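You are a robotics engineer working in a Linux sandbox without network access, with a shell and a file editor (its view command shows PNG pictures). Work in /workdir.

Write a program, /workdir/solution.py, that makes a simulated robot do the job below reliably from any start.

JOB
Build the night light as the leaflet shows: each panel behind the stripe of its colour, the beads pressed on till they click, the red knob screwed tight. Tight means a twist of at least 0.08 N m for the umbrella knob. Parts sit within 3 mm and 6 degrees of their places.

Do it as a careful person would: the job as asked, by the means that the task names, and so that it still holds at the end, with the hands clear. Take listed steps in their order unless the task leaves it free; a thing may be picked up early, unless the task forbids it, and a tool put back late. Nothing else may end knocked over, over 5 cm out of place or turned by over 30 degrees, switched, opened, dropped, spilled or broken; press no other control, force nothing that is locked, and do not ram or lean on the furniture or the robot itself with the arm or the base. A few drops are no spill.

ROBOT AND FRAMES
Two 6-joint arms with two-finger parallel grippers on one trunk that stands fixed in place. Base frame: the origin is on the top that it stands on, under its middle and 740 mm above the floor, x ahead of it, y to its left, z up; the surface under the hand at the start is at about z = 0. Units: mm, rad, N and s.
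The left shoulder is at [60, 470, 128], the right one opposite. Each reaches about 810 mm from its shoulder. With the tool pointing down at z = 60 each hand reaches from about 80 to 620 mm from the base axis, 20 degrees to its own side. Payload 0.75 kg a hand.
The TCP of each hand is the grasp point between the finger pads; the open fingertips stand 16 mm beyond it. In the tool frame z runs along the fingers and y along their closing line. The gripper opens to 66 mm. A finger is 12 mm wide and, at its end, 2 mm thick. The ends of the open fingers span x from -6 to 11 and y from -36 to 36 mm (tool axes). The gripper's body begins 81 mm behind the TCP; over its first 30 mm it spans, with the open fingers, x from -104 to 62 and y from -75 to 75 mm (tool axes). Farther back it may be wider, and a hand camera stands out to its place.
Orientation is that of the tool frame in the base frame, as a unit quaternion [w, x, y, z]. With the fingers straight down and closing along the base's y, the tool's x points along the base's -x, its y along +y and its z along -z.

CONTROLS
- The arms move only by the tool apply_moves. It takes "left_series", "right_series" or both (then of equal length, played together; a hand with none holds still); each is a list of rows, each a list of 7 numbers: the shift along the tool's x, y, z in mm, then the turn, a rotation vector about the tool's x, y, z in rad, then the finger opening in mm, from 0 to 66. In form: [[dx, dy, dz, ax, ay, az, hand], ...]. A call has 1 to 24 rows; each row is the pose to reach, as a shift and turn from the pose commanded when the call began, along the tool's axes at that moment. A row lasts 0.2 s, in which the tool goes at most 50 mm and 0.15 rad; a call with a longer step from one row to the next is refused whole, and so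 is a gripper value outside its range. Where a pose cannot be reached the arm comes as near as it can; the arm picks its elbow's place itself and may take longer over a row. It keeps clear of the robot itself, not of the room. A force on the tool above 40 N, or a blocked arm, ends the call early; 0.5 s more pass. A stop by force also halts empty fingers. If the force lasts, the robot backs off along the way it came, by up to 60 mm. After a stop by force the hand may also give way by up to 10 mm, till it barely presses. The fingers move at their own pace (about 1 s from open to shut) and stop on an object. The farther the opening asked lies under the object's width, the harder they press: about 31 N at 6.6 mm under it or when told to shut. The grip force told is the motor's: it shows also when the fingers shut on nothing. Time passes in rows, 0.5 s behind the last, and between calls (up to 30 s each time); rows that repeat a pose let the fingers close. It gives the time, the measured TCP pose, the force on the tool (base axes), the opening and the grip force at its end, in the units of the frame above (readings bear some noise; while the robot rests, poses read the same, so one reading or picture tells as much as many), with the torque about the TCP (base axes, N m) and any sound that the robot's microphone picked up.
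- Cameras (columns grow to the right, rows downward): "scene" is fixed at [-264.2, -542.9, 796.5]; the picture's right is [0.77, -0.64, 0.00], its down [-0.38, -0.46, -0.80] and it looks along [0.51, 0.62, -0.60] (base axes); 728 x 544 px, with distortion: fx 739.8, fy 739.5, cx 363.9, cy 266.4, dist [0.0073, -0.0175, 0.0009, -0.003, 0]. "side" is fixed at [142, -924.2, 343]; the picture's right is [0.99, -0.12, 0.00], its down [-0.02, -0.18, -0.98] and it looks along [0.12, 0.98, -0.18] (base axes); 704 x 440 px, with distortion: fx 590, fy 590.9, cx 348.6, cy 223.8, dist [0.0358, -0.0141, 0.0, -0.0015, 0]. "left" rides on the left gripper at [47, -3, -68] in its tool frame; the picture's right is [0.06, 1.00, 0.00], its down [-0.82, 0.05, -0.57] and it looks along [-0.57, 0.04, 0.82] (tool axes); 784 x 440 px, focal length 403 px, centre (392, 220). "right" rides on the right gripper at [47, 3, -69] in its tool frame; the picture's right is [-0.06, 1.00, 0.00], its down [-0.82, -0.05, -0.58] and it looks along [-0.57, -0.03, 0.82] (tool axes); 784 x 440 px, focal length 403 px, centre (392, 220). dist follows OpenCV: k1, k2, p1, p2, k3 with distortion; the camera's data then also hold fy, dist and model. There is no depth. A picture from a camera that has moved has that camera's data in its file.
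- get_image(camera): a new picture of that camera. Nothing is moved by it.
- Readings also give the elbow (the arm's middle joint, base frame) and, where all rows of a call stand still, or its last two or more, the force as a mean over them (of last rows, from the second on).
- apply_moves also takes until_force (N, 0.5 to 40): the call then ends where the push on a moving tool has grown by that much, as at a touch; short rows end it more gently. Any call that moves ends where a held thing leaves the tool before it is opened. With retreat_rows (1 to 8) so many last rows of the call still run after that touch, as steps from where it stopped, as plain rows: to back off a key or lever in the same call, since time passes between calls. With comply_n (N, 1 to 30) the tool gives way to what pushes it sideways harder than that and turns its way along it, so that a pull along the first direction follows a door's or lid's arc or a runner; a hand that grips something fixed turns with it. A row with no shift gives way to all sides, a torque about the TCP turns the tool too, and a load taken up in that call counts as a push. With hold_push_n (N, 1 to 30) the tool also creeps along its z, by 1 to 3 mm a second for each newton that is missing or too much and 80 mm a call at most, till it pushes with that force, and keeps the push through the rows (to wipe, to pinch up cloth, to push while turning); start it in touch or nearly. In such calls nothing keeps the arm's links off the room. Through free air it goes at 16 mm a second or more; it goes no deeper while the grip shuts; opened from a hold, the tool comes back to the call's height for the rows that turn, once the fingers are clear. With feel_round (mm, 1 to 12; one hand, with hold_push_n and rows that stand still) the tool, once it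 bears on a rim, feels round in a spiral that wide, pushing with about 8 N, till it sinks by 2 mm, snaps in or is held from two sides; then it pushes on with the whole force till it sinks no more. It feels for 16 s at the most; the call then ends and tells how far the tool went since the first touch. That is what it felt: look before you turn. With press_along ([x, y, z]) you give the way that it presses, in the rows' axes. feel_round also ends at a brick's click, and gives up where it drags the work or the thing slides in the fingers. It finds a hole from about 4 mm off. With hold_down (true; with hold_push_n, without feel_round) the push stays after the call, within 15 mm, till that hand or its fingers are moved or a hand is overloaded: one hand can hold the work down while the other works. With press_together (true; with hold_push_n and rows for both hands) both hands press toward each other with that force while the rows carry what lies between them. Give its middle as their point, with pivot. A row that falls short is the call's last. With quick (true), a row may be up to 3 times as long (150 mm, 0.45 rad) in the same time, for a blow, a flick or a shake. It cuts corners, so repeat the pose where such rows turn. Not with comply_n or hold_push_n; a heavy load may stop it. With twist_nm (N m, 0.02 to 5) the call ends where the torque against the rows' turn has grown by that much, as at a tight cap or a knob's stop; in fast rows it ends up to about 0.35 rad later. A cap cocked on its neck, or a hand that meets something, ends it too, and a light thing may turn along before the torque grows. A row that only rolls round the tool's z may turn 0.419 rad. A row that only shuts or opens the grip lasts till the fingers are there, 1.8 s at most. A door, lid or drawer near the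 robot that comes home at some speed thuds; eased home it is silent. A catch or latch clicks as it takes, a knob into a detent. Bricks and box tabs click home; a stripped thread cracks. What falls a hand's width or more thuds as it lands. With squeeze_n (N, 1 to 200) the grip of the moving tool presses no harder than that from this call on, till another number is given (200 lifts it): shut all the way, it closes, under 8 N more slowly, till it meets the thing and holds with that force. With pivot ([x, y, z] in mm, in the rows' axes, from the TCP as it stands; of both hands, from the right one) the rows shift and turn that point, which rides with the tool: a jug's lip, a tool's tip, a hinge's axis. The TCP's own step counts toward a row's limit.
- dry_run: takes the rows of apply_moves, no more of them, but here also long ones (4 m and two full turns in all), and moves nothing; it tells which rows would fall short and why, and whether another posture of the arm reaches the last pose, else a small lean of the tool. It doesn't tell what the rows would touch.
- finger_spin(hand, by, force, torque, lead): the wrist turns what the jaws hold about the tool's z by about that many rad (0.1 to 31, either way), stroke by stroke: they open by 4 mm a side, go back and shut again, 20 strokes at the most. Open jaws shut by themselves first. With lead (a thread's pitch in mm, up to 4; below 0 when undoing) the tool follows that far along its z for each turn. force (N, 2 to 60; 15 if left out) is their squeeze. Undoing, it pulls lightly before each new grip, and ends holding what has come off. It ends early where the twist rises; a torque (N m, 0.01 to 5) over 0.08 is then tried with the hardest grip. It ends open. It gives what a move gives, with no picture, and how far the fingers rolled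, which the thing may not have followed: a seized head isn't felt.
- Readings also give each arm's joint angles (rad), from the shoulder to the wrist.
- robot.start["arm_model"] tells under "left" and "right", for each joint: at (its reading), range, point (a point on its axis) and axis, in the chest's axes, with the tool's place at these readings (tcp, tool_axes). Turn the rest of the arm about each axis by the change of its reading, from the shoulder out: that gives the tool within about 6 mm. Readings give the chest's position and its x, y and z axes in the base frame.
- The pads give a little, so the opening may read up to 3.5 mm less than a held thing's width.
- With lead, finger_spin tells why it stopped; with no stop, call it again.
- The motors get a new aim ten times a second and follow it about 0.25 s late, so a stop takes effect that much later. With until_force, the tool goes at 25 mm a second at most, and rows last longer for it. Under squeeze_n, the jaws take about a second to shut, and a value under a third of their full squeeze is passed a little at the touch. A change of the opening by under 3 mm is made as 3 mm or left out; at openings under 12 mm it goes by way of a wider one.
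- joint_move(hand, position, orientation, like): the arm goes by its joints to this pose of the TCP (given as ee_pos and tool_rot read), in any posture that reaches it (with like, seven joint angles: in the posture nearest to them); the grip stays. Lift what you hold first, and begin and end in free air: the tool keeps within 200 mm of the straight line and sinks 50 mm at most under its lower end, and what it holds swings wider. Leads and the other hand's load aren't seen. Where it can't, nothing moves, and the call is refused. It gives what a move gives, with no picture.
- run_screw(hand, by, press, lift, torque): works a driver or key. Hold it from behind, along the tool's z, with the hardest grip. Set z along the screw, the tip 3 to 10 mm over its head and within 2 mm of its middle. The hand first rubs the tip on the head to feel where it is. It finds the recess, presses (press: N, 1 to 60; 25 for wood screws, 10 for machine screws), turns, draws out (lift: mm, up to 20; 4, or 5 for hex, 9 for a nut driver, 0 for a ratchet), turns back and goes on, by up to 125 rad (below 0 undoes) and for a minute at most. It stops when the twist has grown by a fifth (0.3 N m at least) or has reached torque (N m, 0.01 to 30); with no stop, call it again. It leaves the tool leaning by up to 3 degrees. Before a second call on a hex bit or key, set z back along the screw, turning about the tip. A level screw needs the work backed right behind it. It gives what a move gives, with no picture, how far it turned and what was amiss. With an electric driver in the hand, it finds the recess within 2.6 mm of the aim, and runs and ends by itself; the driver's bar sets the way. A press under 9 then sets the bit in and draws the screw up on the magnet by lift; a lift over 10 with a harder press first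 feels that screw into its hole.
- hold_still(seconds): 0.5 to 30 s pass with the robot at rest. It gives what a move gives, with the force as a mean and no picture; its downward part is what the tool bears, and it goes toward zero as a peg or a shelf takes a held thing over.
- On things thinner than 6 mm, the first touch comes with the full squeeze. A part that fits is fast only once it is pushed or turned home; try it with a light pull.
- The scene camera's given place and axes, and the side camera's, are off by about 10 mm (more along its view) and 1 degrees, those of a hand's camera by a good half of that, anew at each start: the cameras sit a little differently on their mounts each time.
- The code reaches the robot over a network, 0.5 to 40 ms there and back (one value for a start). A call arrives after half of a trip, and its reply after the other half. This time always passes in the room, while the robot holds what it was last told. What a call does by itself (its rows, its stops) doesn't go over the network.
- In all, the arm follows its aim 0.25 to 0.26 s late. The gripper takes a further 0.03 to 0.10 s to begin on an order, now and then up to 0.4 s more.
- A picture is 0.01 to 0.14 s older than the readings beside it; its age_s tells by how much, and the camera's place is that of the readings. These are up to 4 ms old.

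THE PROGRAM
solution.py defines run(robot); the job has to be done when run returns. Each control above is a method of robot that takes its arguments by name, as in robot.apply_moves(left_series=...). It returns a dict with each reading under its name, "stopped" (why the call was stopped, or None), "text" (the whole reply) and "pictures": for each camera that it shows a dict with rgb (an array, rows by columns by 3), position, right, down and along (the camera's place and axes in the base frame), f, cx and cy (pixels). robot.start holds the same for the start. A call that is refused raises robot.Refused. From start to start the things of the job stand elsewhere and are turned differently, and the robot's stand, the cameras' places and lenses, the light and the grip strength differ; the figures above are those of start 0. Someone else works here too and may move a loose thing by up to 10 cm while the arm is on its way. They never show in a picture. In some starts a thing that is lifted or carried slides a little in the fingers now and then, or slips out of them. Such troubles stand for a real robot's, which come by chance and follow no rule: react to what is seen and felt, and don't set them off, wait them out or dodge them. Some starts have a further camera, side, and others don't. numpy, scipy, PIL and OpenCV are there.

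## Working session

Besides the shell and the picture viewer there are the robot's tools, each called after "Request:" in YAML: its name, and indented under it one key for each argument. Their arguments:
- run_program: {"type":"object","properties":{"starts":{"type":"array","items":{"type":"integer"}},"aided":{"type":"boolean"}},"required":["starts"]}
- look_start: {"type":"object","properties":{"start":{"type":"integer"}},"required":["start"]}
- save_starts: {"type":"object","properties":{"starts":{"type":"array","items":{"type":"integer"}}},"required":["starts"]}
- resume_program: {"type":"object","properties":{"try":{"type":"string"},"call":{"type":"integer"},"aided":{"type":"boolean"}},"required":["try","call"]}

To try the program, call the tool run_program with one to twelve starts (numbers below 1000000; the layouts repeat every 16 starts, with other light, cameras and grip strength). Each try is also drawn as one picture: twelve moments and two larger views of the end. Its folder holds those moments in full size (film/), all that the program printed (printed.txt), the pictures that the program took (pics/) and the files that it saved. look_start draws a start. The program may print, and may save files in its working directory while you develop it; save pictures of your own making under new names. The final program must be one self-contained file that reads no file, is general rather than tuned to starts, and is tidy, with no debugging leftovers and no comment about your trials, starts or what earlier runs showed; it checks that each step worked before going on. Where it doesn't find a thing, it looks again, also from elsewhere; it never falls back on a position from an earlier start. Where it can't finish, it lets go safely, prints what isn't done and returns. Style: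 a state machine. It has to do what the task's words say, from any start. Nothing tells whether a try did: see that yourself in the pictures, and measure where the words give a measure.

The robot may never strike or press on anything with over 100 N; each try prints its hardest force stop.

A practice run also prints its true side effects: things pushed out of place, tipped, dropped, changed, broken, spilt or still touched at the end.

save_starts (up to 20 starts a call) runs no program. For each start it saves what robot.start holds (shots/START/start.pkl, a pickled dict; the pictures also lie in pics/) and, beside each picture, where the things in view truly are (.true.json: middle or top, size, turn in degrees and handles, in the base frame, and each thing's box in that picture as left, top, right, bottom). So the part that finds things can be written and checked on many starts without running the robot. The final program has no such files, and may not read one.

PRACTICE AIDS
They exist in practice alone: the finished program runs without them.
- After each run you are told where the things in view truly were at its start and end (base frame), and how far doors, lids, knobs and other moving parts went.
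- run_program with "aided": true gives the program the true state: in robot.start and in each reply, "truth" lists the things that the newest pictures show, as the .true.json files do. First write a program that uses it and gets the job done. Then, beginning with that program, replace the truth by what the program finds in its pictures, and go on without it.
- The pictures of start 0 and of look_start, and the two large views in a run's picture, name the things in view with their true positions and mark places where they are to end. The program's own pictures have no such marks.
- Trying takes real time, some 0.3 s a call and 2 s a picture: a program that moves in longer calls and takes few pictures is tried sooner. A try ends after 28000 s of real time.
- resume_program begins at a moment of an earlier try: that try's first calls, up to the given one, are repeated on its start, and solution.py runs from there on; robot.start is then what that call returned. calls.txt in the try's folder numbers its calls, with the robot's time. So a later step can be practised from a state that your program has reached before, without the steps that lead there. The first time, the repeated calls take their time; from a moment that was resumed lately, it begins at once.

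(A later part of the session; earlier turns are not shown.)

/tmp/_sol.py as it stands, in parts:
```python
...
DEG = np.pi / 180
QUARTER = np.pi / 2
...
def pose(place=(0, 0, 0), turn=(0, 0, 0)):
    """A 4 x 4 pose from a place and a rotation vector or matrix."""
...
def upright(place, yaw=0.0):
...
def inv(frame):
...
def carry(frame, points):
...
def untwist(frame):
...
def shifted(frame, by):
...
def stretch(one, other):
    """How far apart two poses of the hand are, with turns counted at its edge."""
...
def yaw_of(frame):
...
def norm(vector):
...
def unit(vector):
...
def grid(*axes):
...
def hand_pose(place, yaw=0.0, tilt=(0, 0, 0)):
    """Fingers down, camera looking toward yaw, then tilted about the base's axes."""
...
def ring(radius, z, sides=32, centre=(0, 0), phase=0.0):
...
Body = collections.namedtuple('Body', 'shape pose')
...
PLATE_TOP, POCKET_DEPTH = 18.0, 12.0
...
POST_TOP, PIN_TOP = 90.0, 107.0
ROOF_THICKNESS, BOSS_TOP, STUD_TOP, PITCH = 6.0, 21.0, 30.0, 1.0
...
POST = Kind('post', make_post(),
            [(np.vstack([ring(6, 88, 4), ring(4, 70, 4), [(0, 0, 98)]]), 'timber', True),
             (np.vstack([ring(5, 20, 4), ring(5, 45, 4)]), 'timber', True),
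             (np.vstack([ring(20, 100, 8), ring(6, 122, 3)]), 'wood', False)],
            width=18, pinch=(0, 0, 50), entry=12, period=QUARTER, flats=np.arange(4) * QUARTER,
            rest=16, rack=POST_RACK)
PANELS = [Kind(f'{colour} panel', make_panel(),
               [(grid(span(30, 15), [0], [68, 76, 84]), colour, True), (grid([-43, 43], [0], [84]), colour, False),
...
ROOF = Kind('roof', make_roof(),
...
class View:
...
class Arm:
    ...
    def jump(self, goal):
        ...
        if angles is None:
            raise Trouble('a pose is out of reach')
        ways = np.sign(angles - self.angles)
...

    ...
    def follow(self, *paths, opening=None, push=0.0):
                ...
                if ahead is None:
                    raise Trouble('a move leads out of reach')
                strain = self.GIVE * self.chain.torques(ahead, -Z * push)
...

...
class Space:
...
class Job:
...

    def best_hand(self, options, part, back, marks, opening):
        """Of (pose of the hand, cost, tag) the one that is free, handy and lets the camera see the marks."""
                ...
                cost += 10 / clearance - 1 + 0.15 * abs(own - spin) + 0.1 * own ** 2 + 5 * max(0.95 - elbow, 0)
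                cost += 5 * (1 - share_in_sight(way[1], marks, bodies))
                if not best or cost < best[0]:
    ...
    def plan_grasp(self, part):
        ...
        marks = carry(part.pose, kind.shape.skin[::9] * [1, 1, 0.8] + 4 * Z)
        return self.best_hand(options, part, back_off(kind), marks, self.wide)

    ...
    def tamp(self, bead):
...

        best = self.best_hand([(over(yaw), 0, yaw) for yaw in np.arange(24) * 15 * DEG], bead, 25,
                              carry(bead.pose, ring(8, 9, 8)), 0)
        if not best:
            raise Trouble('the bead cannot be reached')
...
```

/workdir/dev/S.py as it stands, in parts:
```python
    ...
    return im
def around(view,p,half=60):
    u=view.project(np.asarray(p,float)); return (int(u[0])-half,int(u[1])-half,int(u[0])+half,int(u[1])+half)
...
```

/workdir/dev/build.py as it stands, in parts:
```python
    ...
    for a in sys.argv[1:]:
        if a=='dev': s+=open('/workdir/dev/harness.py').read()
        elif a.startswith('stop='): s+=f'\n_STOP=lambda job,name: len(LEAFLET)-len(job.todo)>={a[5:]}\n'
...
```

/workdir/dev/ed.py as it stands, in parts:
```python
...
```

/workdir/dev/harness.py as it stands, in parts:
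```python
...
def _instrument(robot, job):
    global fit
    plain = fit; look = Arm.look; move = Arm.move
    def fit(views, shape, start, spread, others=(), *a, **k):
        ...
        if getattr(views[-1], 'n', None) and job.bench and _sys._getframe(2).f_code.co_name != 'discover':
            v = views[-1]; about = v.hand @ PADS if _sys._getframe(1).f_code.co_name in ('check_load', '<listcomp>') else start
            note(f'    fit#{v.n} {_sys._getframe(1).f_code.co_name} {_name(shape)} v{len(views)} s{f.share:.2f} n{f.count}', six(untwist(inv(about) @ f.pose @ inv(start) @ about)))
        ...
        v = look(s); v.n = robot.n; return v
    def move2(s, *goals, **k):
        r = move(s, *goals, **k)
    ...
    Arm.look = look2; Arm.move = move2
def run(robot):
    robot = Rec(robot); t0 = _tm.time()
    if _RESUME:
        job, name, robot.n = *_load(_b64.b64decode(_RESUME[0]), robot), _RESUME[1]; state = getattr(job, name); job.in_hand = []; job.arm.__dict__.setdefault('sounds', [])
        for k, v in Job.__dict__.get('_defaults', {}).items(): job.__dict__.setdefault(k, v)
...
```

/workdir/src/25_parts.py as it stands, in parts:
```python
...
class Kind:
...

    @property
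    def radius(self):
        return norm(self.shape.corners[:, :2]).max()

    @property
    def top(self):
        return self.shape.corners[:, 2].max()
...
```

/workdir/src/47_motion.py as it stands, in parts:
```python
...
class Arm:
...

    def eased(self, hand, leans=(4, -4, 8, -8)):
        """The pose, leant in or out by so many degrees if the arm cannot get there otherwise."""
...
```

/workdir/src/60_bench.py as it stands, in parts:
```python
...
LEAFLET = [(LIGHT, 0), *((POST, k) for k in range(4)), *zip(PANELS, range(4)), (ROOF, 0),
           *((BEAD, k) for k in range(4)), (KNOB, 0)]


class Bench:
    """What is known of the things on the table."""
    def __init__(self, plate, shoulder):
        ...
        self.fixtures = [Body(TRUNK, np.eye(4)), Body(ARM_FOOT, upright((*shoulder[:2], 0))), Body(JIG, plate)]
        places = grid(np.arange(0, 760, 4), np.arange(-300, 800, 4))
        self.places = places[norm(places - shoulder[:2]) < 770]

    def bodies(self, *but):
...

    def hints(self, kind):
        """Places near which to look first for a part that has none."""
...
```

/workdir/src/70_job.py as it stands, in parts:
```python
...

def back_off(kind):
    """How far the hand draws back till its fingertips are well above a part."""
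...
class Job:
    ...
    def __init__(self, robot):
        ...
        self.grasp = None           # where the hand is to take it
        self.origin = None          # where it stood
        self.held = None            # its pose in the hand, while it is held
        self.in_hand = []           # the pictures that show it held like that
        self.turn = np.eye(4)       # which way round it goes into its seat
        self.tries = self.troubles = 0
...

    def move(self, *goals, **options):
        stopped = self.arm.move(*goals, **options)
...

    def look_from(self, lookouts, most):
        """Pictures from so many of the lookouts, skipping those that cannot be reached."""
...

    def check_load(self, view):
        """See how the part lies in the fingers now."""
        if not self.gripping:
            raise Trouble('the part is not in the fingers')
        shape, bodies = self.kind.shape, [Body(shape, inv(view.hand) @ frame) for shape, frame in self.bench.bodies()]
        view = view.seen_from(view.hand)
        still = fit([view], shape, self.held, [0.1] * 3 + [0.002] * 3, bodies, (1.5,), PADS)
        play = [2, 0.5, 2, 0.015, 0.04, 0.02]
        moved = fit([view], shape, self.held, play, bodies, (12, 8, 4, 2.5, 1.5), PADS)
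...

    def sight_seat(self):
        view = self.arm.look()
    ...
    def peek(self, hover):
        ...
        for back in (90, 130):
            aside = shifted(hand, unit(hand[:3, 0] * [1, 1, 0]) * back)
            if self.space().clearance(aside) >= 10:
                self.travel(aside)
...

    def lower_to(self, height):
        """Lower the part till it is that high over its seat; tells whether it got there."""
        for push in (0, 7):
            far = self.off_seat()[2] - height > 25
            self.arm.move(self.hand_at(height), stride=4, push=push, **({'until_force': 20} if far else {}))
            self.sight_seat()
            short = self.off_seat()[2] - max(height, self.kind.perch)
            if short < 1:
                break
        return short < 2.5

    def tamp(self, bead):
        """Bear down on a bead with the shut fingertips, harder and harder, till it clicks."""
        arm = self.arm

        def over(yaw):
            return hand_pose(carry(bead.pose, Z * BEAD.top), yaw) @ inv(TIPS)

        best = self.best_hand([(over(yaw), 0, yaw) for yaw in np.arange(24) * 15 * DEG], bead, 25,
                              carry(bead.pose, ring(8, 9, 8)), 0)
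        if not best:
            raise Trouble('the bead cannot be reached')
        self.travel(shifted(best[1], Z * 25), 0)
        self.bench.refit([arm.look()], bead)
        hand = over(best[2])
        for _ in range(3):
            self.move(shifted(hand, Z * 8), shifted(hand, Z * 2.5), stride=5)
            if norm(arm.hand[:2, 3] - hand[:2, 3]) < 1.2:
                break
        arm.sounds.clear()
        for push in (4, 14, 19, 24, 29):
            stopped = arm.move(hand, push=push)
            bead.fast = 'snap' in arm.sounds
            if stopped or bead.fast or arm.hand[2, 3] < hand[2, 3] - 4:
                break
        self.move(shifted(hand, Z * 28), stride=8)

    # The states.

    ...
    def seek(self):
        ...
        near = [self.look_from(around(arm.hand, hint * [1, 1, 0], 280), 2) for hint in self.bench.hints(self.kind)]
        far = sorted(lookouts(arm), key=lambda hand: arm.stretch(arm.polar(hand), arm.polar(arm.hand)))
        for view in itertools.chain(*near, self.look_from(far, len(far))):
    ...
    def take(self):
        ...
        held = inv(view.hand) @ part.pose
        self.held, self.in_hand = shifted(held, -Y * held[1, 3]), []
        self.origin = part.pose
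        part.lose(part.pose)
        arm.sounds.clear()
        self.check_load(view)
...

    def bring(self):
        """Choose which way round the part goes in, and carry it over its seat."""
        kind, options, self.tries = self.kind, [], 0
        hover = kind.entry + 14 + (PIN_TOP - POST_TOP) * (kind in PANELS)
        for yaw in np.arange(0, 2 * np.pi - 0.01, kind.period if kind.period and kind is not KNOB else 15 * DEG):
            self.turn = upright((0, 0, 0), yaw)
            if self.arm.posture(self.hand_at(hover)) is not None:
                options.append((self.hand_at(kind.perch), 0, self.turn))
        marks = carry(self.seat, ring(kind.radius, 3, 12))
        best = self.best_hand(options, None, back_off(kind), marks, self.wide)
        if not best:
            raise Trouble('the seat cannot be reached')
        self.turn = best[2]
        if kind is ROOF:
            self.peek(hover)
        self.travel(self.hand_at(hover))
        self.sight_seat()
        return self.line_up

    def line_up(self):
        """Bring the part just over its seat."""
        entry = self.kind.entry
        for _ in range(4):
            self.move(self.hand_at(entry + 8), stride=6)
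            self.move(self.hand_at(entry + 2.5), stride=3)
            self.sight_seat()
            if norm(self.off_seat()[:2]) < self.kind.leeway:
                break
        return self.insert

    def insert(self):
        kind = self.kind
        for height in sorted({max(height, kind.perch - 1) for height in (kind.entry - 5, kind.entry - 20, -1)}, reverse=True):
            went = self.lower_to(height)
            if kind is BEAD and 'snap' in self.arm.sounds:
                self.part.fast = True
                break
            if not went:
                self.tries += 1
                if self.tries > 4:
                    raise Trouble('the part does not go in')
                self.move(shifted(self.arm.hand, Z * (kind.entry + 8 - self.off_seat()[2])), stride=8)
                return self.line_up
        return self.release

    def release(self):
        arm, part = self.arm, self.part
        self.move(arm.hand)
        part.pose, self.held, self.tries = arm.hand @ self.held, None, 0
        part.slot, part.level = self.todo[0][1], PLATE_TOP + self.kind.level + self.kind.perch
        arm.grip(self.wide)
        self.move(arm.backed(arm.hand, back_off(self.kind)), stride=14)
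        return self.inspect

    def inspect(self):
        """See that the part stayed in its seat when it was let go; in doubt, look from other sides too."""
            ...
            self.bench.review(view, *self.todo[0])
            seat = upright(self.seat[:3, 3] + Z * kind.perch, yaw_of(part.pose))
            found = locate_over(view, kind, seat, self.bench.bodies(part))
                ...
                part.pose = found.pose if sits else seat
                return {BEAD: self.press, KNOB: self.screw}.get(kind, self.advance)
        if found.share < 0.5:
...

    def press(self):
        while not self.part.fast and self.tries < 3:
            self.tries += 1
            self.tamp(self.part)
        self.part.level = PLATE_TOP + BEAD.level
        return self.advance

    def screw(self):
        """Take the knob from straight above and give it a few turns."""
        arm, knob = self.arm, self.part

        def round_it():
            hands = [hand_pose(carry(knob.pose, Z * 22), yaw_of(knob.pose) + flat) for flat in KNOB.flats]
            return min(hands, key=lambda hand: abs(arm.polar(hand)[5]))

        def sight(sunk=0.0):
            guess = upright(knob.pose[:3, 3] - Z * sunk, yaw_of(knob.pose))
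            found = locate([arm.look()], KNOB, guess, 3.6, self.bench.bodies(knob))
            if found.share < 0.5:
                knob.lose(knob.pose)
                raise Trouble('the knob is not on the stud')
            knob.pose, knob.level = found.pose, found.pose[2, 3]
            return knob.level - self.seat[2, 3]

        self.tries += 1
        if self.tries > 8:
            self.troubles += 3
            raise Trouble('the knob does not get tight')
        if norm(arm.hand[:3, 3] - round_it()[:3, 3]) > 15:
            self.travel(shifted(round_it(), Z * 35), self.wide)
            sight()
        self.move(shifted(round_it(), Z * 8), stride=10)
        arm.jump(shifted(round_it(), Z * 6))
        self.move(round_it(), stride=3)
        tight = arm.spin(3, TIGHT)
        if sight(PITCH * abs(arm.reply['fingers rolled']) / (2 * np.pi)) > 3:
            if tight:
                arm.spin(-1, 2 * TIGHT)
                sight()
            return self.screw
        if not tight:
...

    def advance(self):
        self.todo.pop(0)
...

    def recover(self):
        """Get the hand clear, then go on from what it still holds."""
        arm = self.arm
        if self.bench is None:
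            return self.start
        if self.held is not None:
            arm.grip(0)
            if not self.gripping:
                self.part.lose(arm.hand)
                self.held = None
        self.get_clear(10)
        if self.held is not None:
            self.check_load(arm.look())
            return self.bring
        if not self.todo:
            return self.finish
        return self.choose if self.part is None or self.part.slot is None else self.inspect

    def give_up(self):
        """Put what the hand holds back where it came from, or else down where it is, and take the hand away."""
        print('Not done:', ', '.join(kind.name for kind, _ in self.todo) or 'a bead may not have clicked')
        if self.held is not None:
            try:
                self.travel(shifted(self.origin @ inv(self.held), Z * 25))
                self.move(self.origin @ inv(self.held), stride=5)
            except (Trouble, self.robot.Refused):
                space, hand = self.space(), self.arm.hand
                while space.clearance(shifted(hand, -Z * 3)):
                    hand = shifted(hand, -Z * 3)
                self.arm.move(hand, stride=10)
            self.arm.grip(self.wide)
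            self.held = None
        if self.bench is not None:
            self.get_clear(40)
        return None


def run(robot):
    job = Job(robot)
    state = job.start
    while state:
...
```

View /workdir/v/a.png

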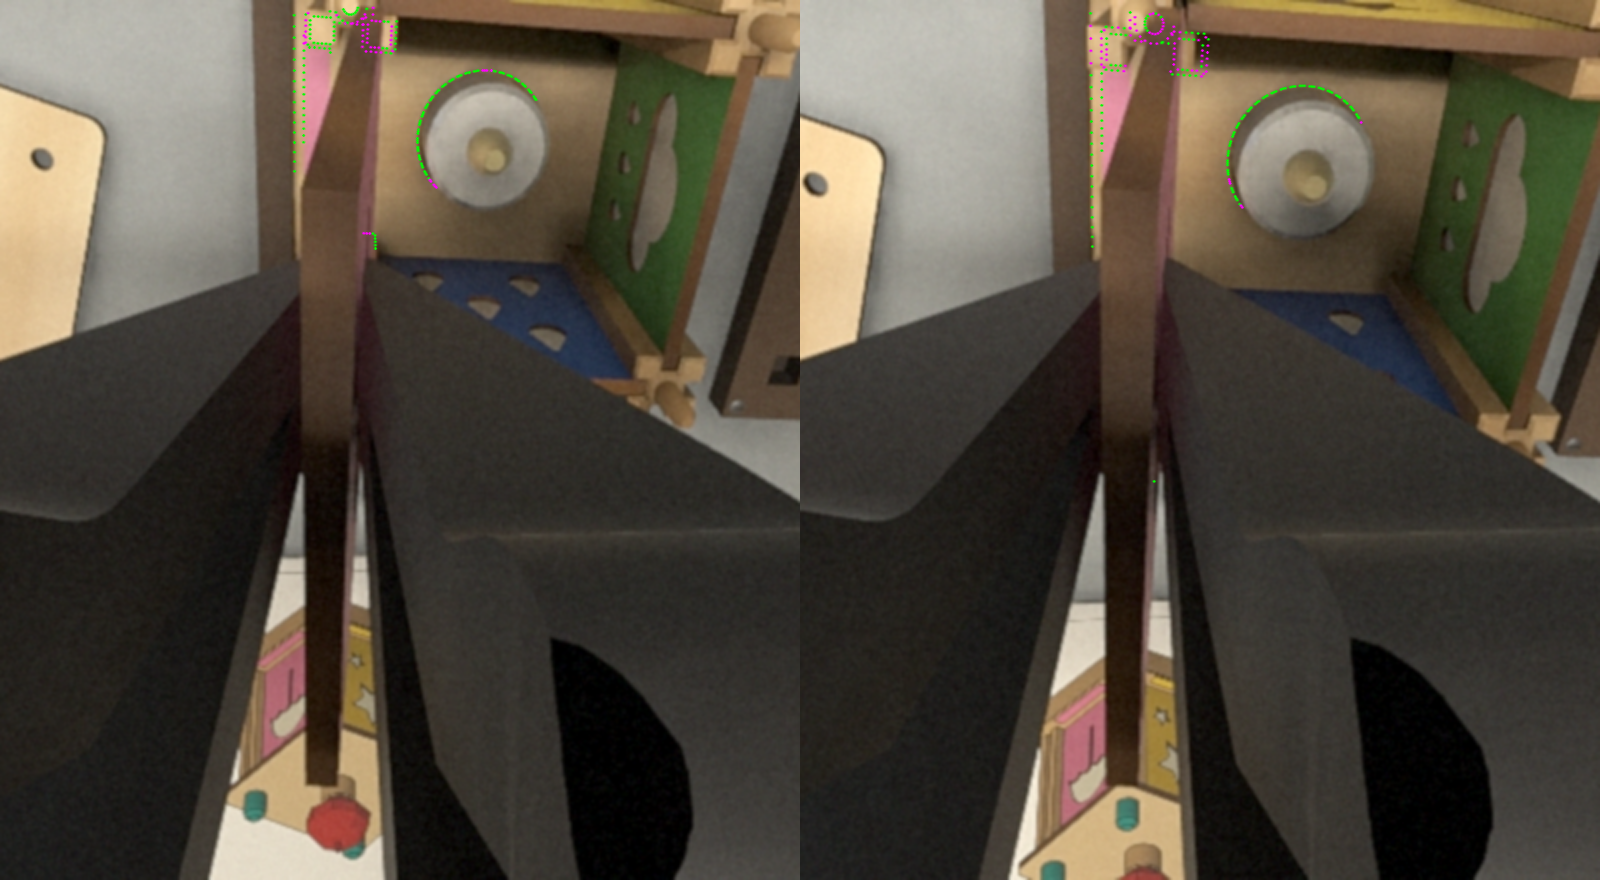

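```bash
cd /workdir/dev; python3 - <<'E'
from ed import *
sub('70','''        self.origin = None          # where it stood
        self.held = None            # its pose in the hand, while it is held
        self.in_hand = []           # the pictures that show it held like that
''','''        self.held = None            # its pose in the hand, while it is held
''')
between('70','    def move(self, *goals, **options):','    def look_from','''    def move(self, *goals, **how):
        heed(self.arm.move(*goals, **how))

    def travel(self, goal, opening=None):
        way = self.space(opening or 0).route(goal)
        if way is None:
            raise Trouble('there is no free way')
        heed(self.arm.follow(way, opening=opening))
        with contextlib.suppress(self.robot.Refused):
            self.arm.jump(goal)

    def get_clear(self, least):
        """Draw the hand away till there is room round it: straight up with a part, else along the fingers."""
        arm, space = self.arm, self.space()
        ways = [arm.backed(arm.hand, by) if self.held is None else arm.eased(shifted(arm.hand, Z * by))
                for by in least + np.arange(0, 120, 8)]
        self.move(next((way for way in ways if space.clearance(way) >= 6), ways[0]), stride=12)

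''')
sub('70','''def back_off(kind):''','''def heed(stopped):
    if stopped:
        raise Trouble(f'the move was stopped ({stopped})')


def back_off(kind):''')
between('70','    def check_load(self, view):','    def sight_seat','''    def check_load(self, view):
        """See how the part lies in the fingers now."""
        if not self.gripping:
            raise Trouble('the part is not in the fingers')
        bodies = [Body(shape, inv(view.hand) @ frame) for shape, frame in self.bench.bodies()]
        self.held = locate_held(view.seen_from(view.hand), self.kind.shape, self.held, bodies).pose

''')
between('70','    def lower_to(self, height):','    def tamp','''    def lower_to(self, height):
        """Lower the part till it is that high over its seat; tells whether it got there."""
        for push in (0, 7):
            self.arm.move(self.hand_at(height), stride=4, push=push)
            self.sight_seat()
            short = self.off_seat()[2] - max(height, self.kind.perch)
            if short < 1:
                break
        return short < (1.5 if self.kind is KNOB else 2.5)

    def hand_over(self, slot=None):
        """The part is to stay where the hand has it now."""
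        part = self.part
        part.pose, self.held, self.tries = self.arm.hand @ self.held, None, 0
        part.slot, part.level = slot, part.kind.rest if slot is None else PLATE_TOP + part.kind.level + part.kind.perch

    def let_go(self, slot=None):
        self.move(self.arm.hand)
        self.hand_over(slot)
        self.arm.grip(self.wide)
        self.move(self.arm.backed(self.arm.hand, back_off(self.kind)), stride=14)

    def ways_round(self):
        """The turns about its axis that leave the part as good as it was."""
        step = self.kind.period if self.kind.period and self.kind is not KNOB else 15 * DEG
        return [upright((0, 0, 0), yaw) for yaw in np.arange(0, 2 * np.pi - 0.01, step)]

    def knob_height(self, sunk=0.0):
        """See how high the knob stands over its seat."""
        knob = self.part
        guess = upright(knob.pose[:3, 3] - Z * sunk, yaw_of(knob.pose))
        found = locate([self.arm.look()], KNOB, guess, 3.6, self.bench.bodies(knob))
        if found.share < 0.5:
            raise Trouble('the knob is not to be seen on the stud')
        knob.pose, knob.level = found.pose, found.pose[2, 3]
        return knob.level - self.bench.seat(KNOB, 0)[2, 3]

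''')
sub('70','''key=lambda hand: arm.stretch(arm.polar(hand), arm.polar(arm.hand)))''','''key=lambda hand: stretch(hand, arm.hand))''')
sub('70','''        self.held, self.in_hand = shifted(held, -Y * held[1, 3]), []
        self.origin = part.pose
        part.lose(part.pose)
''','''        self.held = shifted(held, -Y * held[1, 3])
        self.bench.vacate(part)
''')
between('70','    def bring(self):','    def line_up','''    def bring(self):
        """Choose which way round the part goes in, and carry it over its seat."""
        kind, options, self.tries = self.kind, [], 0
        hover = kind.entry + 14 + (PIN_TOP - POST_TOP) * (kind in PANELS)
        for self.turn in self.ways_round():
            if self.arm.posture(self.hand_at(hover)) is not None:
                options.append((self.hand_at(kind.perch), 0, self.turn))
        marks = carry(self.seat, ring(kind.radius, 3, 12))
        best = self.best_hand(options, None, back_off(kind), marks, self.wide)
        if not best:
            self.troubles += 1
            return self.set_down if self.troubles < 8 else self.give_up
        self.turn = best[2]
        if kind is ROOF:
            self.peek(hover)
        if kind is not KNOB or self.held_straight:
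            self.travel(self.hand_at(hover))
            self.sight_seat()
        return self.line_up if kind is not KNOB or self.held_straight else self.set_down

    def set_down(self):
        """Stand the part on a free place from which it can be taken afresh."""
        arm, kind = self.arm, self.kind
        options = []
        for place, turn in itertools.product(self.bench.free_places(kind), self.ways_round()):
            cost = abs(arm.polar(place)[0] - 380) / 100 + norm(place[:3, 3] - arm.hand[:3, 3]) / 500
            options.append((shifted(place, Z * 2) @ turn @ inv(self.held), cost, place @ turn))
        best = self.best_hand(options, None, back_off(kind), np.array([arm.hand[:3, 3]]), self.wide)
        if not best:
            raise Trouble('there is no place to put the part down')
        self.travel(shifted(best[1], Z * 25))
        self.check_load(arm.look())
        self.move(shifted(best[2], -Z) @ inv(self.held), stride=4)
        self.let_go()
        return self.choose

''')
between('70','    def insert(self):','    def inspect','''    def insert(self):
        """Lower the part by stages; where it sticks, lift it and line it up again."""
        kind = self.kind
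        heights = {max(kind.entry - depth, kind.perch - 1) for depth in (4, 10, 20, 50, 100)}
        for height in sorted(heights, reverse=True):
            went = self.lower_to(height)
            if kind is BEAD and 'snap' in self.arm.sounds:
                self.part.fast = True
                break
            if not went:
                self.tries += 1
                if self.tries > 4:
                    raise Trouble('the part does not go in')
                self.move(shifted(self.arm.hand, Z * (kind.entry + 8 - self.off_seat()[2])), stride=8)
                return self.line_up
        if kind is KNOB:
            self.hand_over(0)
            return self.screw
        self.let_go(self.todo[0][1])
        return self.inspect

''')
sub('70','''seat = upright(self.seat[:3, 3] + Z * kind.perch, yaw_of(part.pose))''','''seat = upright(self.bench.seat(*self.todo[0])[:3, 3] + Z * kind.perch, yaw_of(part.pose))''')
sub('70','''{BEAD: self.press, KNOB: self.screw}''','''{BEAD: self.press, KNOB: self.regrip}''')
between('70','    def press(self):','    def advance','''    def press(self):
        bead = self.part
        if not bead.fast and self.tries < 3:
            self.tries += 1
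            self.tamp(bead)
            if not bead.fast:
                return self.inspect
        bead.level = PLATE_TOP + BEAD.level
        return self.advance

    def regrip(self):
        """Put the open fingers round the knob from straight above."""
        arm, knob = self.arm, self.part

        def round_it():
            hands = [hand_pose(carry(knob.pose, Z * 22), yaw_of(knob.pose) + flat) for flat in KNOB.flats]
            return min(hands, key=lambda hand: abs(arm.polar(hand)[5]))

        if norm(arm.hand[:3, 3] - round_it()[:3, 3]) > 15:
            self.travel(shifted(round_it(), Z * 35), self.wide)
            self.knob_height()
        self.move(shifted(round_it(), Z * 8), stride=10)
        arm.jump(shifted(round_it(), Z * 6))
        self.move(round_it(), stride=3)
        return self.screw

    def screw(self):
        """Give the knob a few turns; it is done when it is tight and down on the roof."""
        arm = self.arm
        self.tries += 1
        if self.tries > 8:
            self.troubles += 3
            raise Trouble('the knob does not get tight')
        tight = arm.spin(3, TIGHT)
        down = self.knob_height(PITCH * abs(arm.reply['fingers rolled']) / (2 * np.pi)) < 3
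        if tight and down:
            arm.jump(shifted(arm.hand, Z * 6))
            self.get_clear(35)
            return self.advance
        if tight:
            arm.spin(-1, 2 * TIGHT)
            self.knob_height()
        return self.regrip

''')
between('70','    def recover(self):','def run(robot)','''    def recover(self):
        """Get the hand clear, then go on from what it still holds."""
        arm, part = self.arm, self.part
        if self.bench is None:
            return self.start
        if self.held is not None:
            arm.grip(0)
            if not self.gripping:
                part.lose(arm.hand)
                self.held = None
        self.get_clear(10)
        if self.held is not None:
            self.check_load(arm.look())
            return self.bring
        if not self.todo:
            return self.finish
        if part and part.slot is not None:
            return self.inspect
        if part and part.pose is not None and part.level == part.kind.rest:
            part.lose(part.pose)
        return self.choose

    def give_up(self):
        """Put down what the hand holds, on a free place or else where it is, and take the hand away."""
        print('Not done:', ', '.join(kind.name for kind, _ in self.todo) or 'a bead may not have clicked')
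        if self.held is not None:
            with contextlib.suppress(Trouble, self.robot.Refused):
                self.set_down()
        if self.held is not None:
            space, hand = self.space(), self.arm.hand
            while space.clearance(shifted(hand, -Z * 3)):
                hand = shifted(hand, -Z * 3)
            self.arm.move(hand, stride=10)
            self.let_go()
        if self.bench is not None:
            self.get_clear(40)
        return None


''')
sub('70','''    @property
    def seat(self):''','''    @property
    def held_straight(self):
        return -self.held[2, 2] > np.cos(5 * DEG)

    @property
    def seat(self):''')
sub('60','''        places = grid(np.arange(0, 760, 4), np.arange(-300, 800, 4))
        self.places = places[norm(places - shoulder[:2]) < 770]
''','''        self.vacant = []            # kinds and the poses from which they were taken
        places = grid(np.arange(0, 760, 4), np.arange(-300, 800, 4))
        leaflet = (places - plate[:2, 3] > LEAFLET_CORNER).all(1)
        self.places = places[(norm(places - shoulder[:2]) < 770) & ~leaflet]
''')
sub('60','''           *((BEAD, k) for k in range(4)), (KNOB, 0)]
''','''           *((BEAD, k) for k in range(4)), (KNOB, 0)]
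# Beyond this corner, from the base, stands the leaflet, whose drawings are not to be taken for parts.
LEAFLET_CORNER = (215, -130)
''')
sub('60','''    def hints(self, kind):''','''    def vacate(self, part):
        if part.level == part.kind.rest:
            self.vacant.append((part.kind, upright(part.pose[:3, 3], yaw_of(part.pose))))
        part.lose(part.pose)

    def free_places(self, kind):
        """Where a part of this kind may be stood: in its rack, or where a loose part was taken from."""
        return [place for other, place in self.vacant if other.rack is kind.rack]

    def hints(self, kind):''')
sub('47','leans=(4, -4, 8, -8)','leans=(4, -4, 8, -8, 14, -14)')
E
python3 - <<'E'
s=open('/workdir/dev/harness.py').read()
a=s.index('    def move2('); b=s.index('def run(robot):')
s=s[:a]+'''    def follow2(s, *paths, **k):
        r = follow(s, *paths, **k)
        if job.bench:
            goal = paths[-1][-1]; e = np.r_[s.hand[:3, 3] - goal[:3, 3], untwist(s.hand @ inv(goal))[3:]]
            f = _sys._getframe(1)
            while f.f_code.co_name == 'move': f = f.f_back
            who = f.f_code.co_name
            note(f'  move#{robot.n} {who}{k.get("push") or ""} x{sum(map(len, paths))} to', goal[:3, 3].round(1), 'err', six(e), 'F', s.force, 'gap', s.gap, *(('off', job.off_seat()) if job.held is not None and who not in ('take', 'get_clear') else ()))
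        return r
    Arm.look = look2; Arm.follow = follow2
'''+s[b:]
s=s.replace("move = Arm.move","follow = Arm.follow").replace("in ('check_load', '<listcomp>')","in ('locate_held', 'sway')").replace(" job.in_hand = []; job.arm.__dict__.setdefault('sounds', [])"," job.bench.__dict__.setdefault('vacant', [])")
open('/workdir/dev/harness.py','w').write(s)
E
cd /workdir; python3 dev/build.py dev; cat dev/t30.py | head -40
```

```text
1993 lines
from S import *
job=load_state('022_start39','487_choose'); arm=job.arm
for z in (22,65,120):
    rs=[r for r in range(100,700,5) if arm.posture(arm.from_polar((r,-70*DEG,z,0,0,0))) is not None]; print(z,min(rs),max(rs))
for b in (-100,-90,-82,-75,-60):
  print(b,[(z,min([r for r in range(60,400,5) if arm.posture(arm.from_polar((r,b*DEG,z,0,0,0))) is not None])) for z in (22,65,120,170,220)])
for st in range(16):
    T=truth(st); row=[]
    for t in T:
        if t['name'] in('umbrella knob','cap bead','roof plate','battery light'):
            d=np.array(t['centre'][:2])-[60,470]; row.append(f"{t['name'].split()[1][0]}{norm(d):.0f}/{np.arctan2(d[1],d[0])/DEG:.0f}")
    print(st,' '.join(sorted(row)))
```

```bash
cd /workdir/dev; python3 - <<'E'
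from ed import *
sub('70','''        if not best:
            self.troubles += 1
            return self.set_down if self.troubles < 8 else self.give_up
        self.turn = best[2]
        if kind is ROOF:
            self.peek(hover)
        if kind is not KNOB or self.held_straight:
            self.travel(self.hand_at(hover))
            self.sight_seat()
        return self.line_up if kind is not KNOB or self.held_straight else self.set_down
''','''        if not best or (kind is KNOB and not self.held_straight):
            self.troubles += 1
            return self.set_down if self.troubles < 8 else self.give_up
        self.turn = best[2]
        if kind is ROOF:
            self.peek(hover)
        self.travel(self.hand_at(hover))
        self.sight_seat()
        return self.line_up
''')
sub('70','''        if kind is KNOB:
            self.hand_over(0)''','''        if kind is KNOB and self.held_straight:
            self.hand_over(0)''')
sub('70','def best_hand(self, options, part, back, marks, opening):','def best_hand(self, options, part, back, opening, marks=None):')
sub('70','''                cost += 5 * (1 - share_in_sight(way[1], marks, bodies))''','''                cost += 0 if marks is None else 5 * (1 - share_in_sight(way[1], marks, bodies))''')
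sub('70','self.best_hand(options, part, back_off(kind), marks, self.wide)','self.best_hand(options, part, back_off(kind), self.wide, marks)')
sub('70','self.best_hand(options, None, back_off(kind), marks, self.wide)','self.best_hand(options, None, back_off(kind), self.wide, marks)')
sub('70','self.best_hand(options, None, back_off(kind), np.array([arm.hand[:3, 3]]), self.wide)','self.best_hand(options, None, back_off(kind), self.wide)')
sub('70','''        best = self.best_hand([(over(yaw), 0, yaw) for yaw in np.arange(24) * 15 * DEG], bead, 25,
                              carry(bead.pose, ring(8, 9, 8)), 0)
''','''        options = [(over(yaw), 0, yaw) for yaw in np.arange(24) * 15 * DEG]
        best = self.best_hand(options, bead, 25, 0, carry(bead.pose, ring(8, 9, 8)))
''')
E
cat > mock.py <<'E'
# kinematic dry run of the state machine: mock.py layout[:seed] ...
from S import *
import S, traceback
start=pickle.load(open('/workdir/shots/0/start.pkl','rb'))
class Rb:
    class Refused(Exception): pass
Rb.start=start
def world(st,seed):
    T=truth(st); by=lambda n:[t for t in T if t['name']==n]
    dy=50*(st%16==2); plate=upright((300,185+dy,18))
    P={POST:[upright((x,315+dy,16)) for x in (222,274,326,378)]}
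    for k,x in zip(PANELS,(321,237,279,363)): P[k]=[upright((x,410+dy,3),QUARTER)]
    rng=np.random.default_rng(seed+100*st)
    for k,n in ((LIGHT,'battery light'),(ROOF,'roof plate'),(BEAD,'cap bead'),(KNOB,'umbrella knob')):
        P[k]=[upright((*t['centre'][:2],0),rng.uniform(0,6.3)) for t in by(n)]
    if seed:
        for k in (LIGHT,ROOF,BEAD,KNOB):
            for i,p in enumerate(P[k]):
                for _ in range(200):
                    a=rng.uniform(0,6.3); q=shifted(p,rng.uniform(30,100)*np.array([np.cos(a),np.sin(a),0])); x,y=q[:2,3]; r=k.radius+12
                    ok=all(norm(o[:2,3]-q[:2,3])>r+kk.radius for kk in (LIGHT,ROOF,BEAD,KNOB) for o in P[kk] if o is not p)
                    ok&=max(abs(x-300),abs(y-185-dy))>73+r and not(196-r<x<404+r and 289-r<y-dy<460+r) and norm(q[:2,3])>55+r and norm(q[:2,3]-[60,470])>105+r and x>40 and y>-150+r and x<520-r
                    if ok: P[k][i]=q; break
    return plate,P
def sim(st,seed,verbose=False):
    plate,P=world(st,seed); job=Job(Rb); arm=job.arm; b=job.bench=Bench(plate,arm.shoulder); log=[]; stats=dict(rows=0,tight=0)
    for p in b.parts:
        if not P[p.kind]: p.pose=upright((120,150+40*len(log),0)); log.append('nobead')
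        else: p.pose=P[p.kind].pop()
        p.level=p.kind.rest; p.true=p.pose
        if p.kind.rack: b.fixtures.append(Body(p.kind.rack,p.pose))
    def play(commands):
        stats['rows']+=len(commands); arm.command=commands[-1]
    def follow(*paths,opening=None,push=0):
        arm.opening=arm.opening if opening is None else opening
        for path in paths:
            for h in path:
                a=arm.calibration.angles(h,arm.angles)
                if a is None: raise Trouble('a move leads out of reach')
                if (a<arm.chain.limits[0]).any() or (a>arm.chain.limits[1]).any(): log.append(f'limit {job.kind.name} {a}')
                stats['rows']+=len(arm.rows_to(arm.hand,h)); arm.angles=a
        arm.gap=arm.opening if job.held is None else job.kind.width-1
        if push>10: arm.sounds.append('snap')
    def jump(goal):
        a=arm.posture(goal)
        if a is None: raise Trouble('a pose is out of reach')
        if np.abs(a-arm.angles).max()>.1 and job.todo and job.kind is not KNOB: log.append(f'jump {np.abs(a-arm.angles).max():.2f}')
        arm.angles=a
    def grip(o): arm.opening=o; arm.gap=o or job.kind.width-1
    def look():
        v=View.__new__(View); v.hand=arm.hand; v.camera=arm.hand; v.blockers=[]; return v
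    def spin(t,q): arm.reply={'fingers rolled':6.28*3}; return job.tries>1
    arm.follow,arm.jump,arm.grip,arm.look,arm.spin=follow,jump,grip,look,spin
    arm.angles=arm.posture(lookouts(arm)[1])
    S.locate=lambda v,k,g,*a,**kw:Fit(g,1,100,None); S.locate_over=lambda v,k,g,o:Fit(g,1,100,None); S.locate_held=lambda v,s,h,o:Fit(h,1,100,None)
    b.review=lambda *a:True; b.refit=lambda *a:1; b.follow=lambda v:None
    def discover(views,kind,near=None):
        for p in b.waiting(kind):
            if p.pose is None: p.pose=p.true
    b.discover=discover
    S.print=lambda *a:log.append(' '.join(map(str,a))+(f' @{job.part.true[:2,3].round()}' if job.part else ''))
    route=Space.route
    def route2(s,goal):
        t=time.time(); w=route(s,goal); t=time.time()-t
        if w:
            m=[s.margin(h) for h in w]
            if verbose: print('   route',job.todo and job.kind.name,len(w),f'{t:.2f}s','maxz',round(max(h[2,3] for h in w)),''.join('0136AG'[(0,1,3,6,10,16).index(x)] for x in m))
            if min(m)<3: log.append(f'tight {job.todo and job.kind.name} {"".join("0136AG"[(0,1,3,6,10,16).index(x)] for x in m)}')
        return w
    Space.route=route2; state=job.choose; t=time.time()
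    try:
        while state:
            if verbose: print(state.__name__,job.todo and job.kind.name,arm.polar(arm.hand)*[1,1/DEG,1,1/DEG,1/DEG,1/DEG])
            if state.__name__=='set_down': log.append('set_down '+job.kind.name)
            state=job.step(state)
    except Exception: traceback.print_exc()
    Space.route=route
    print(st,seed,'rows',stats['rows'],f'{time.time()-t:.0f}s',[l for l in log if 'built' not in l],flush=True)
for a in sys.argv[1:]:
    if a!='v': sim(int(a.split(':')[0]),int((a+':0').split(':')[1]),'v' in sys.argv)
E
python3 mock.py 0 v | grep -v -e line_up -e insert -e inspect -e advance -e choose -e '^take' | head -90
```

```text
approach light [ 380.  -20.  220.    0.  -20. -150.]
   route light 19 0.73s maxz 211 GGGGGGGGGGGGGGGGAGG
bring light [434.37 -78.39  53.    -0.    -0.    -6.69]
   route light 12 0.59s maxz 88 AGGGGGGGGGAA
0 0 rows 50 4s []Traceback (most recent call last):
  File "/workdir/dev/mock.py", line 75, in sim
    state=job.step(state)
  File "/tmp/_sol.py", line 1431, in step
    return state()
  File "/tmp/_sol.py", line 1772, in inspect
    sides = self.look_from(around(self.arm.hand, carry(part.pose, Z * 0.8 * kind.top), 200), 3)
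                           ~~~~~~^^^^^^^^^^^^^^^^^^^^^^^^^^^^^^^^^^^^^^^^^^^^^^^^^^^^^^^^^^
  File "/workdir/dev/S.py", line 23, in around
    u=view.project(np.asarray(p,float)); return (int(u[0])-half,int(u[1])-half,int(u[0])+half,int(u[1])+half)
      ^^^^^^^^^^^^
AttributeError: 'numpy.ndarray' object has no attribute 'project'
```

```bash
cd /workdir/dev; sed -i 's/^def around(view,p,half=60)/def crop_at(view,p,half=60)/' S.py; python3 mock.py 0 v | grep -v -e line_up -e insert -e inspect -e advance -e choose -e '^take' | head -100
```

```text
approach light [ 380.  -20.  220.    0.  -20. -150.]
   route light 19 0.45s maxz 211 GGGGGGGGGGGGGGGGAGG
bring light [434.37 -78.39  53.    -0.    -0.    -6.69]
   route light 12 0.71s maxz 88 AGGGGGGGGGAA
approach post [376.1  -49.98  70.    -0.    -0.   -10.02]
   route post 14 0.46s maxz 167 GGGGGGGGGGGGGG
bring post [226.82 -43.11  98.     0.    -0.    43.11]
   route post 13 1.61s maxz 208 AGGGGGGGGGAAA
approach post [374.99 -40.39 148.1    0.    -0.    40.39]
   route post 7 0.66s maxz 169 GGGGAAA
bring post [267.16 -35.46  98.     0.    -0.    35.46]
   route post 8 0.52s maxz 129 AGGGGGAA
approach post [315.74 -50.32 148.1    0.    -0.    50.32]
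   route post 8 0.43s maxz 173 GGGGGGGA
bring post [310.98 -29.9   98.     0.    -0.    29.9 ]
   route post 14 1.59s maxz 157 AGGGGAGGGGGGAA
approach post [384.15 -58.35 148.1    0.    -0.    58.35]
   route post 11 0.54s maxz 173 GGGGGGGGGGA
bring post [357.   -25.73  98.     0.    -0.    25.73]
   route post 12 1.26s maxz 129 AGGGGGGGGGAA
approach blue panel [434.16 -48.87 148.1    0.    -0.    48.87]
   route blue panel 16 0.66s maxz 198 GGGGGGGGGGGGGAAA
bring blue panel [270.98 -15.52 105.     0.    -0.   105.52]
   route blue panel 32 0.94s maxz 260 AGGGGGGGGGGGGGGGGGGGGGGGGGGGGGGA
approach green panel [392.22 -44.01 130.    -0.    -0.   -45.99]
   route green panel 12 1.13s maxz 161 GGGGGGGGGAA6
bring green panel [183.36 -15.01 105.    -0.    -0.   -74.99]
   route green panel 22 1.97s maxz 243 AGGGGGGGGGGGGGGGGGGGGA
approach yellow panel [332.94 -46.87 130.     0.    -0.    46.87]
   route yellow panel 18 0.86s maxz 200 GGGGGGGGGGGGGGGAA6
bring yellow panel [224.19 -12.23 105.    -0.    -0.   -77.77]
   route yellow panel 13 1.34s maxz 256 AGGGGGGGGGGGA
approach pink panel [336.9  -53.98 130.    -0.    -0.   -36.02]
   route pink panel 14 1.18s maxz 159 GGGGGGGGGGGGG6
bring pink panel [306.8   -8.91 105.    -0.    -0.   -81.09]
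   route pink panel 18 1.41s maxz 255 AGGGGGGGGGGGGGGGGA
approach roof [398.41 -55.16 130.     0.    -0.    55.16]
   route roof 13 0.49s maxz 151 GGGGGGGGGGGAA
bring roof [638.7  -54.32  47.41   8.62 -28.73  16.7 ]
   route roof 13 1.16s maxz 197 AGGGGGGGGGGGA
approach bead [350.77 -50.19 167.05   2.72 -29.88   5.19]
   route bead 12 0.53s maxz 197 GGGGGGGGGGGG
bring bead [239.74 -80.4   44.     0.    -0.     5.19]
   route bead 14 0.94s maxz 192 AGGGGGGGGGGGGA
press bead [375.77 -40.64 179.3    0.     0.    10.64]
   route bead 1 0.22s maxz 173 G
approach bead [375.97 -40.64 175.5   -0.    -0.    10.64]
   route bead 13 0.49s maxz 200 GGGGGAGGGGGGG
bring bead [498.79 -65.    44.    -0.    -0.     4.47]
   route bead 12 0.84s maxz 200 AGGGGGGGGGGA
press bead [317.   -50.75 179.3    0.     0.     5.75]
   route bead 1 0.23s maxz 172 G
approach bead [317.2  -50.74 175.5   -0.    -0.     5.74]
   route bead 11 0.29s maxz 193 GGGGGGGGGGG
bring bead [246.18 -66.91  44.    -0.    -0.   -32.13]
   route bead 11 0.69s maxz 179 AGGGGGGGGGA
press bead [385.32 -59.06 179.3   -0.     0.   -30.94]
   route bead 1 0.31s maxz 173 G
approach bead [385.49 -59.08 175.5   -0.    -0.   -30.92]
   route bead 16 0.44s maxz 197 GGGGGGGGGGGGGGAG
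bring bead [312.36 -73.51  44.    -0.    -0.   -97.92]
   route bead 17 1.18s maxz 200 AGGGGGGGGGGGGGGGA
press bead [434.52 -49.52 179.3    0.     0.   -40.48]
   route bead 1 0.49s maxz 172 G
approach knob [434.68 -49.53 175.5   -0.    -0.   -40.47]
   route knob 11 0.64s maxz 165 GGGGGGGGGGA
bring knob [588.45 -70.38  45.46  -0.55  -9.98  -3.15]
set_down knob [588.45 -70.38  45.46  -0.55  -9.98  -3.15]
   route knob 11 0.91s maxz 82 AGGGGGGGAAA
approach knob [421.81 -78.35  63.82   0.14 -10.     0.77]
   route knob 2 0.16s maxz 63 AG
bring knob [430.89 -78.34  44.    -0.    -0.     0.76]
   route knob 13 0.67s maxz 200 AGGGGGGGGGGGA
screw knob [372.66 -49.89 156.6   -0.    -0.    -2.61]
regrip knob [372.66 -49.89 156.6   -0.    -0.    -2.61]
screw knob [372.66 -49.89 152.6   -0.    -0.    -2.61]
finish [] [372.66 -49.89 193.6   -0.    -0.    -2.61]
   route [] 12 0.44s maxz 220 GGGGGGGGGGGG
0 0 rows 928 54s ['set_down knob']
```

```bash
cd /workdir/dev; python3 - <<'E'
from ed import *
sub('70','''            aside = shifted(hand, unit(hand[:3, 0] * [1, 1, 0]) * back)
''','''            aside = self.arm.eased(shifted(hand, unit(hand[:3, 0] * [1, 1, 0]) * back), (8, -8, 16, -16, 25, -25))
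''')
E
sed -i "s/    b.review=lambda \*a:True;/    pk=Job.peek\n    def peek(h):\n        n=stats['rows']; pk(job,h)\n        if n==stats['rows']: log.append('no peek')\n    job.peek=peek\n    b.review=lambda *a:True;/" mock.py
export OMP_NUM_THREADS=1 OPENBLAS_NUM_THREADS=1; (python3 mock.py 0 1 2 3 4 5 6 7 > /tmp/a.txt &  python3 mock.py 8 9 10 11 12 13 14 15 > /tmp/b.txt; wait); cat /tmp/a.txt /tmp/b.txt | cut -c1-600
```

```text
0 0 rows 928 58s ['no peek', 'set_down knob']
1 0 rows 941 59s ['nobead']
2 0 rows 929 51s []
3 0 rows 932 55s []
4 0 rows 929 56s ['no peek']
5 0 rows 905 54s ['no peek']
6 0 rows 908 47s ['no peek']
7 0 rows 875 53s ['no peek']
8 0 rows 929 56s ['no peek']
9 0 rows 942 62s []
10 0 rows 902 50s ['no peek']
11 0 rows 920 53s ['no peek']
12 0 rows 914 50s ['no peek']
13 0 rows 935 57s []
14 0 rows 1033 70s ['no peek', 'set_down knob', 'set_down knob', 'set_down knob', 'set_down knob', 'set_down knob', 'set_down knob', 'set_down knob', 'Not done: knob @[101.  82.]']
15 0 rows 911 59s []
```

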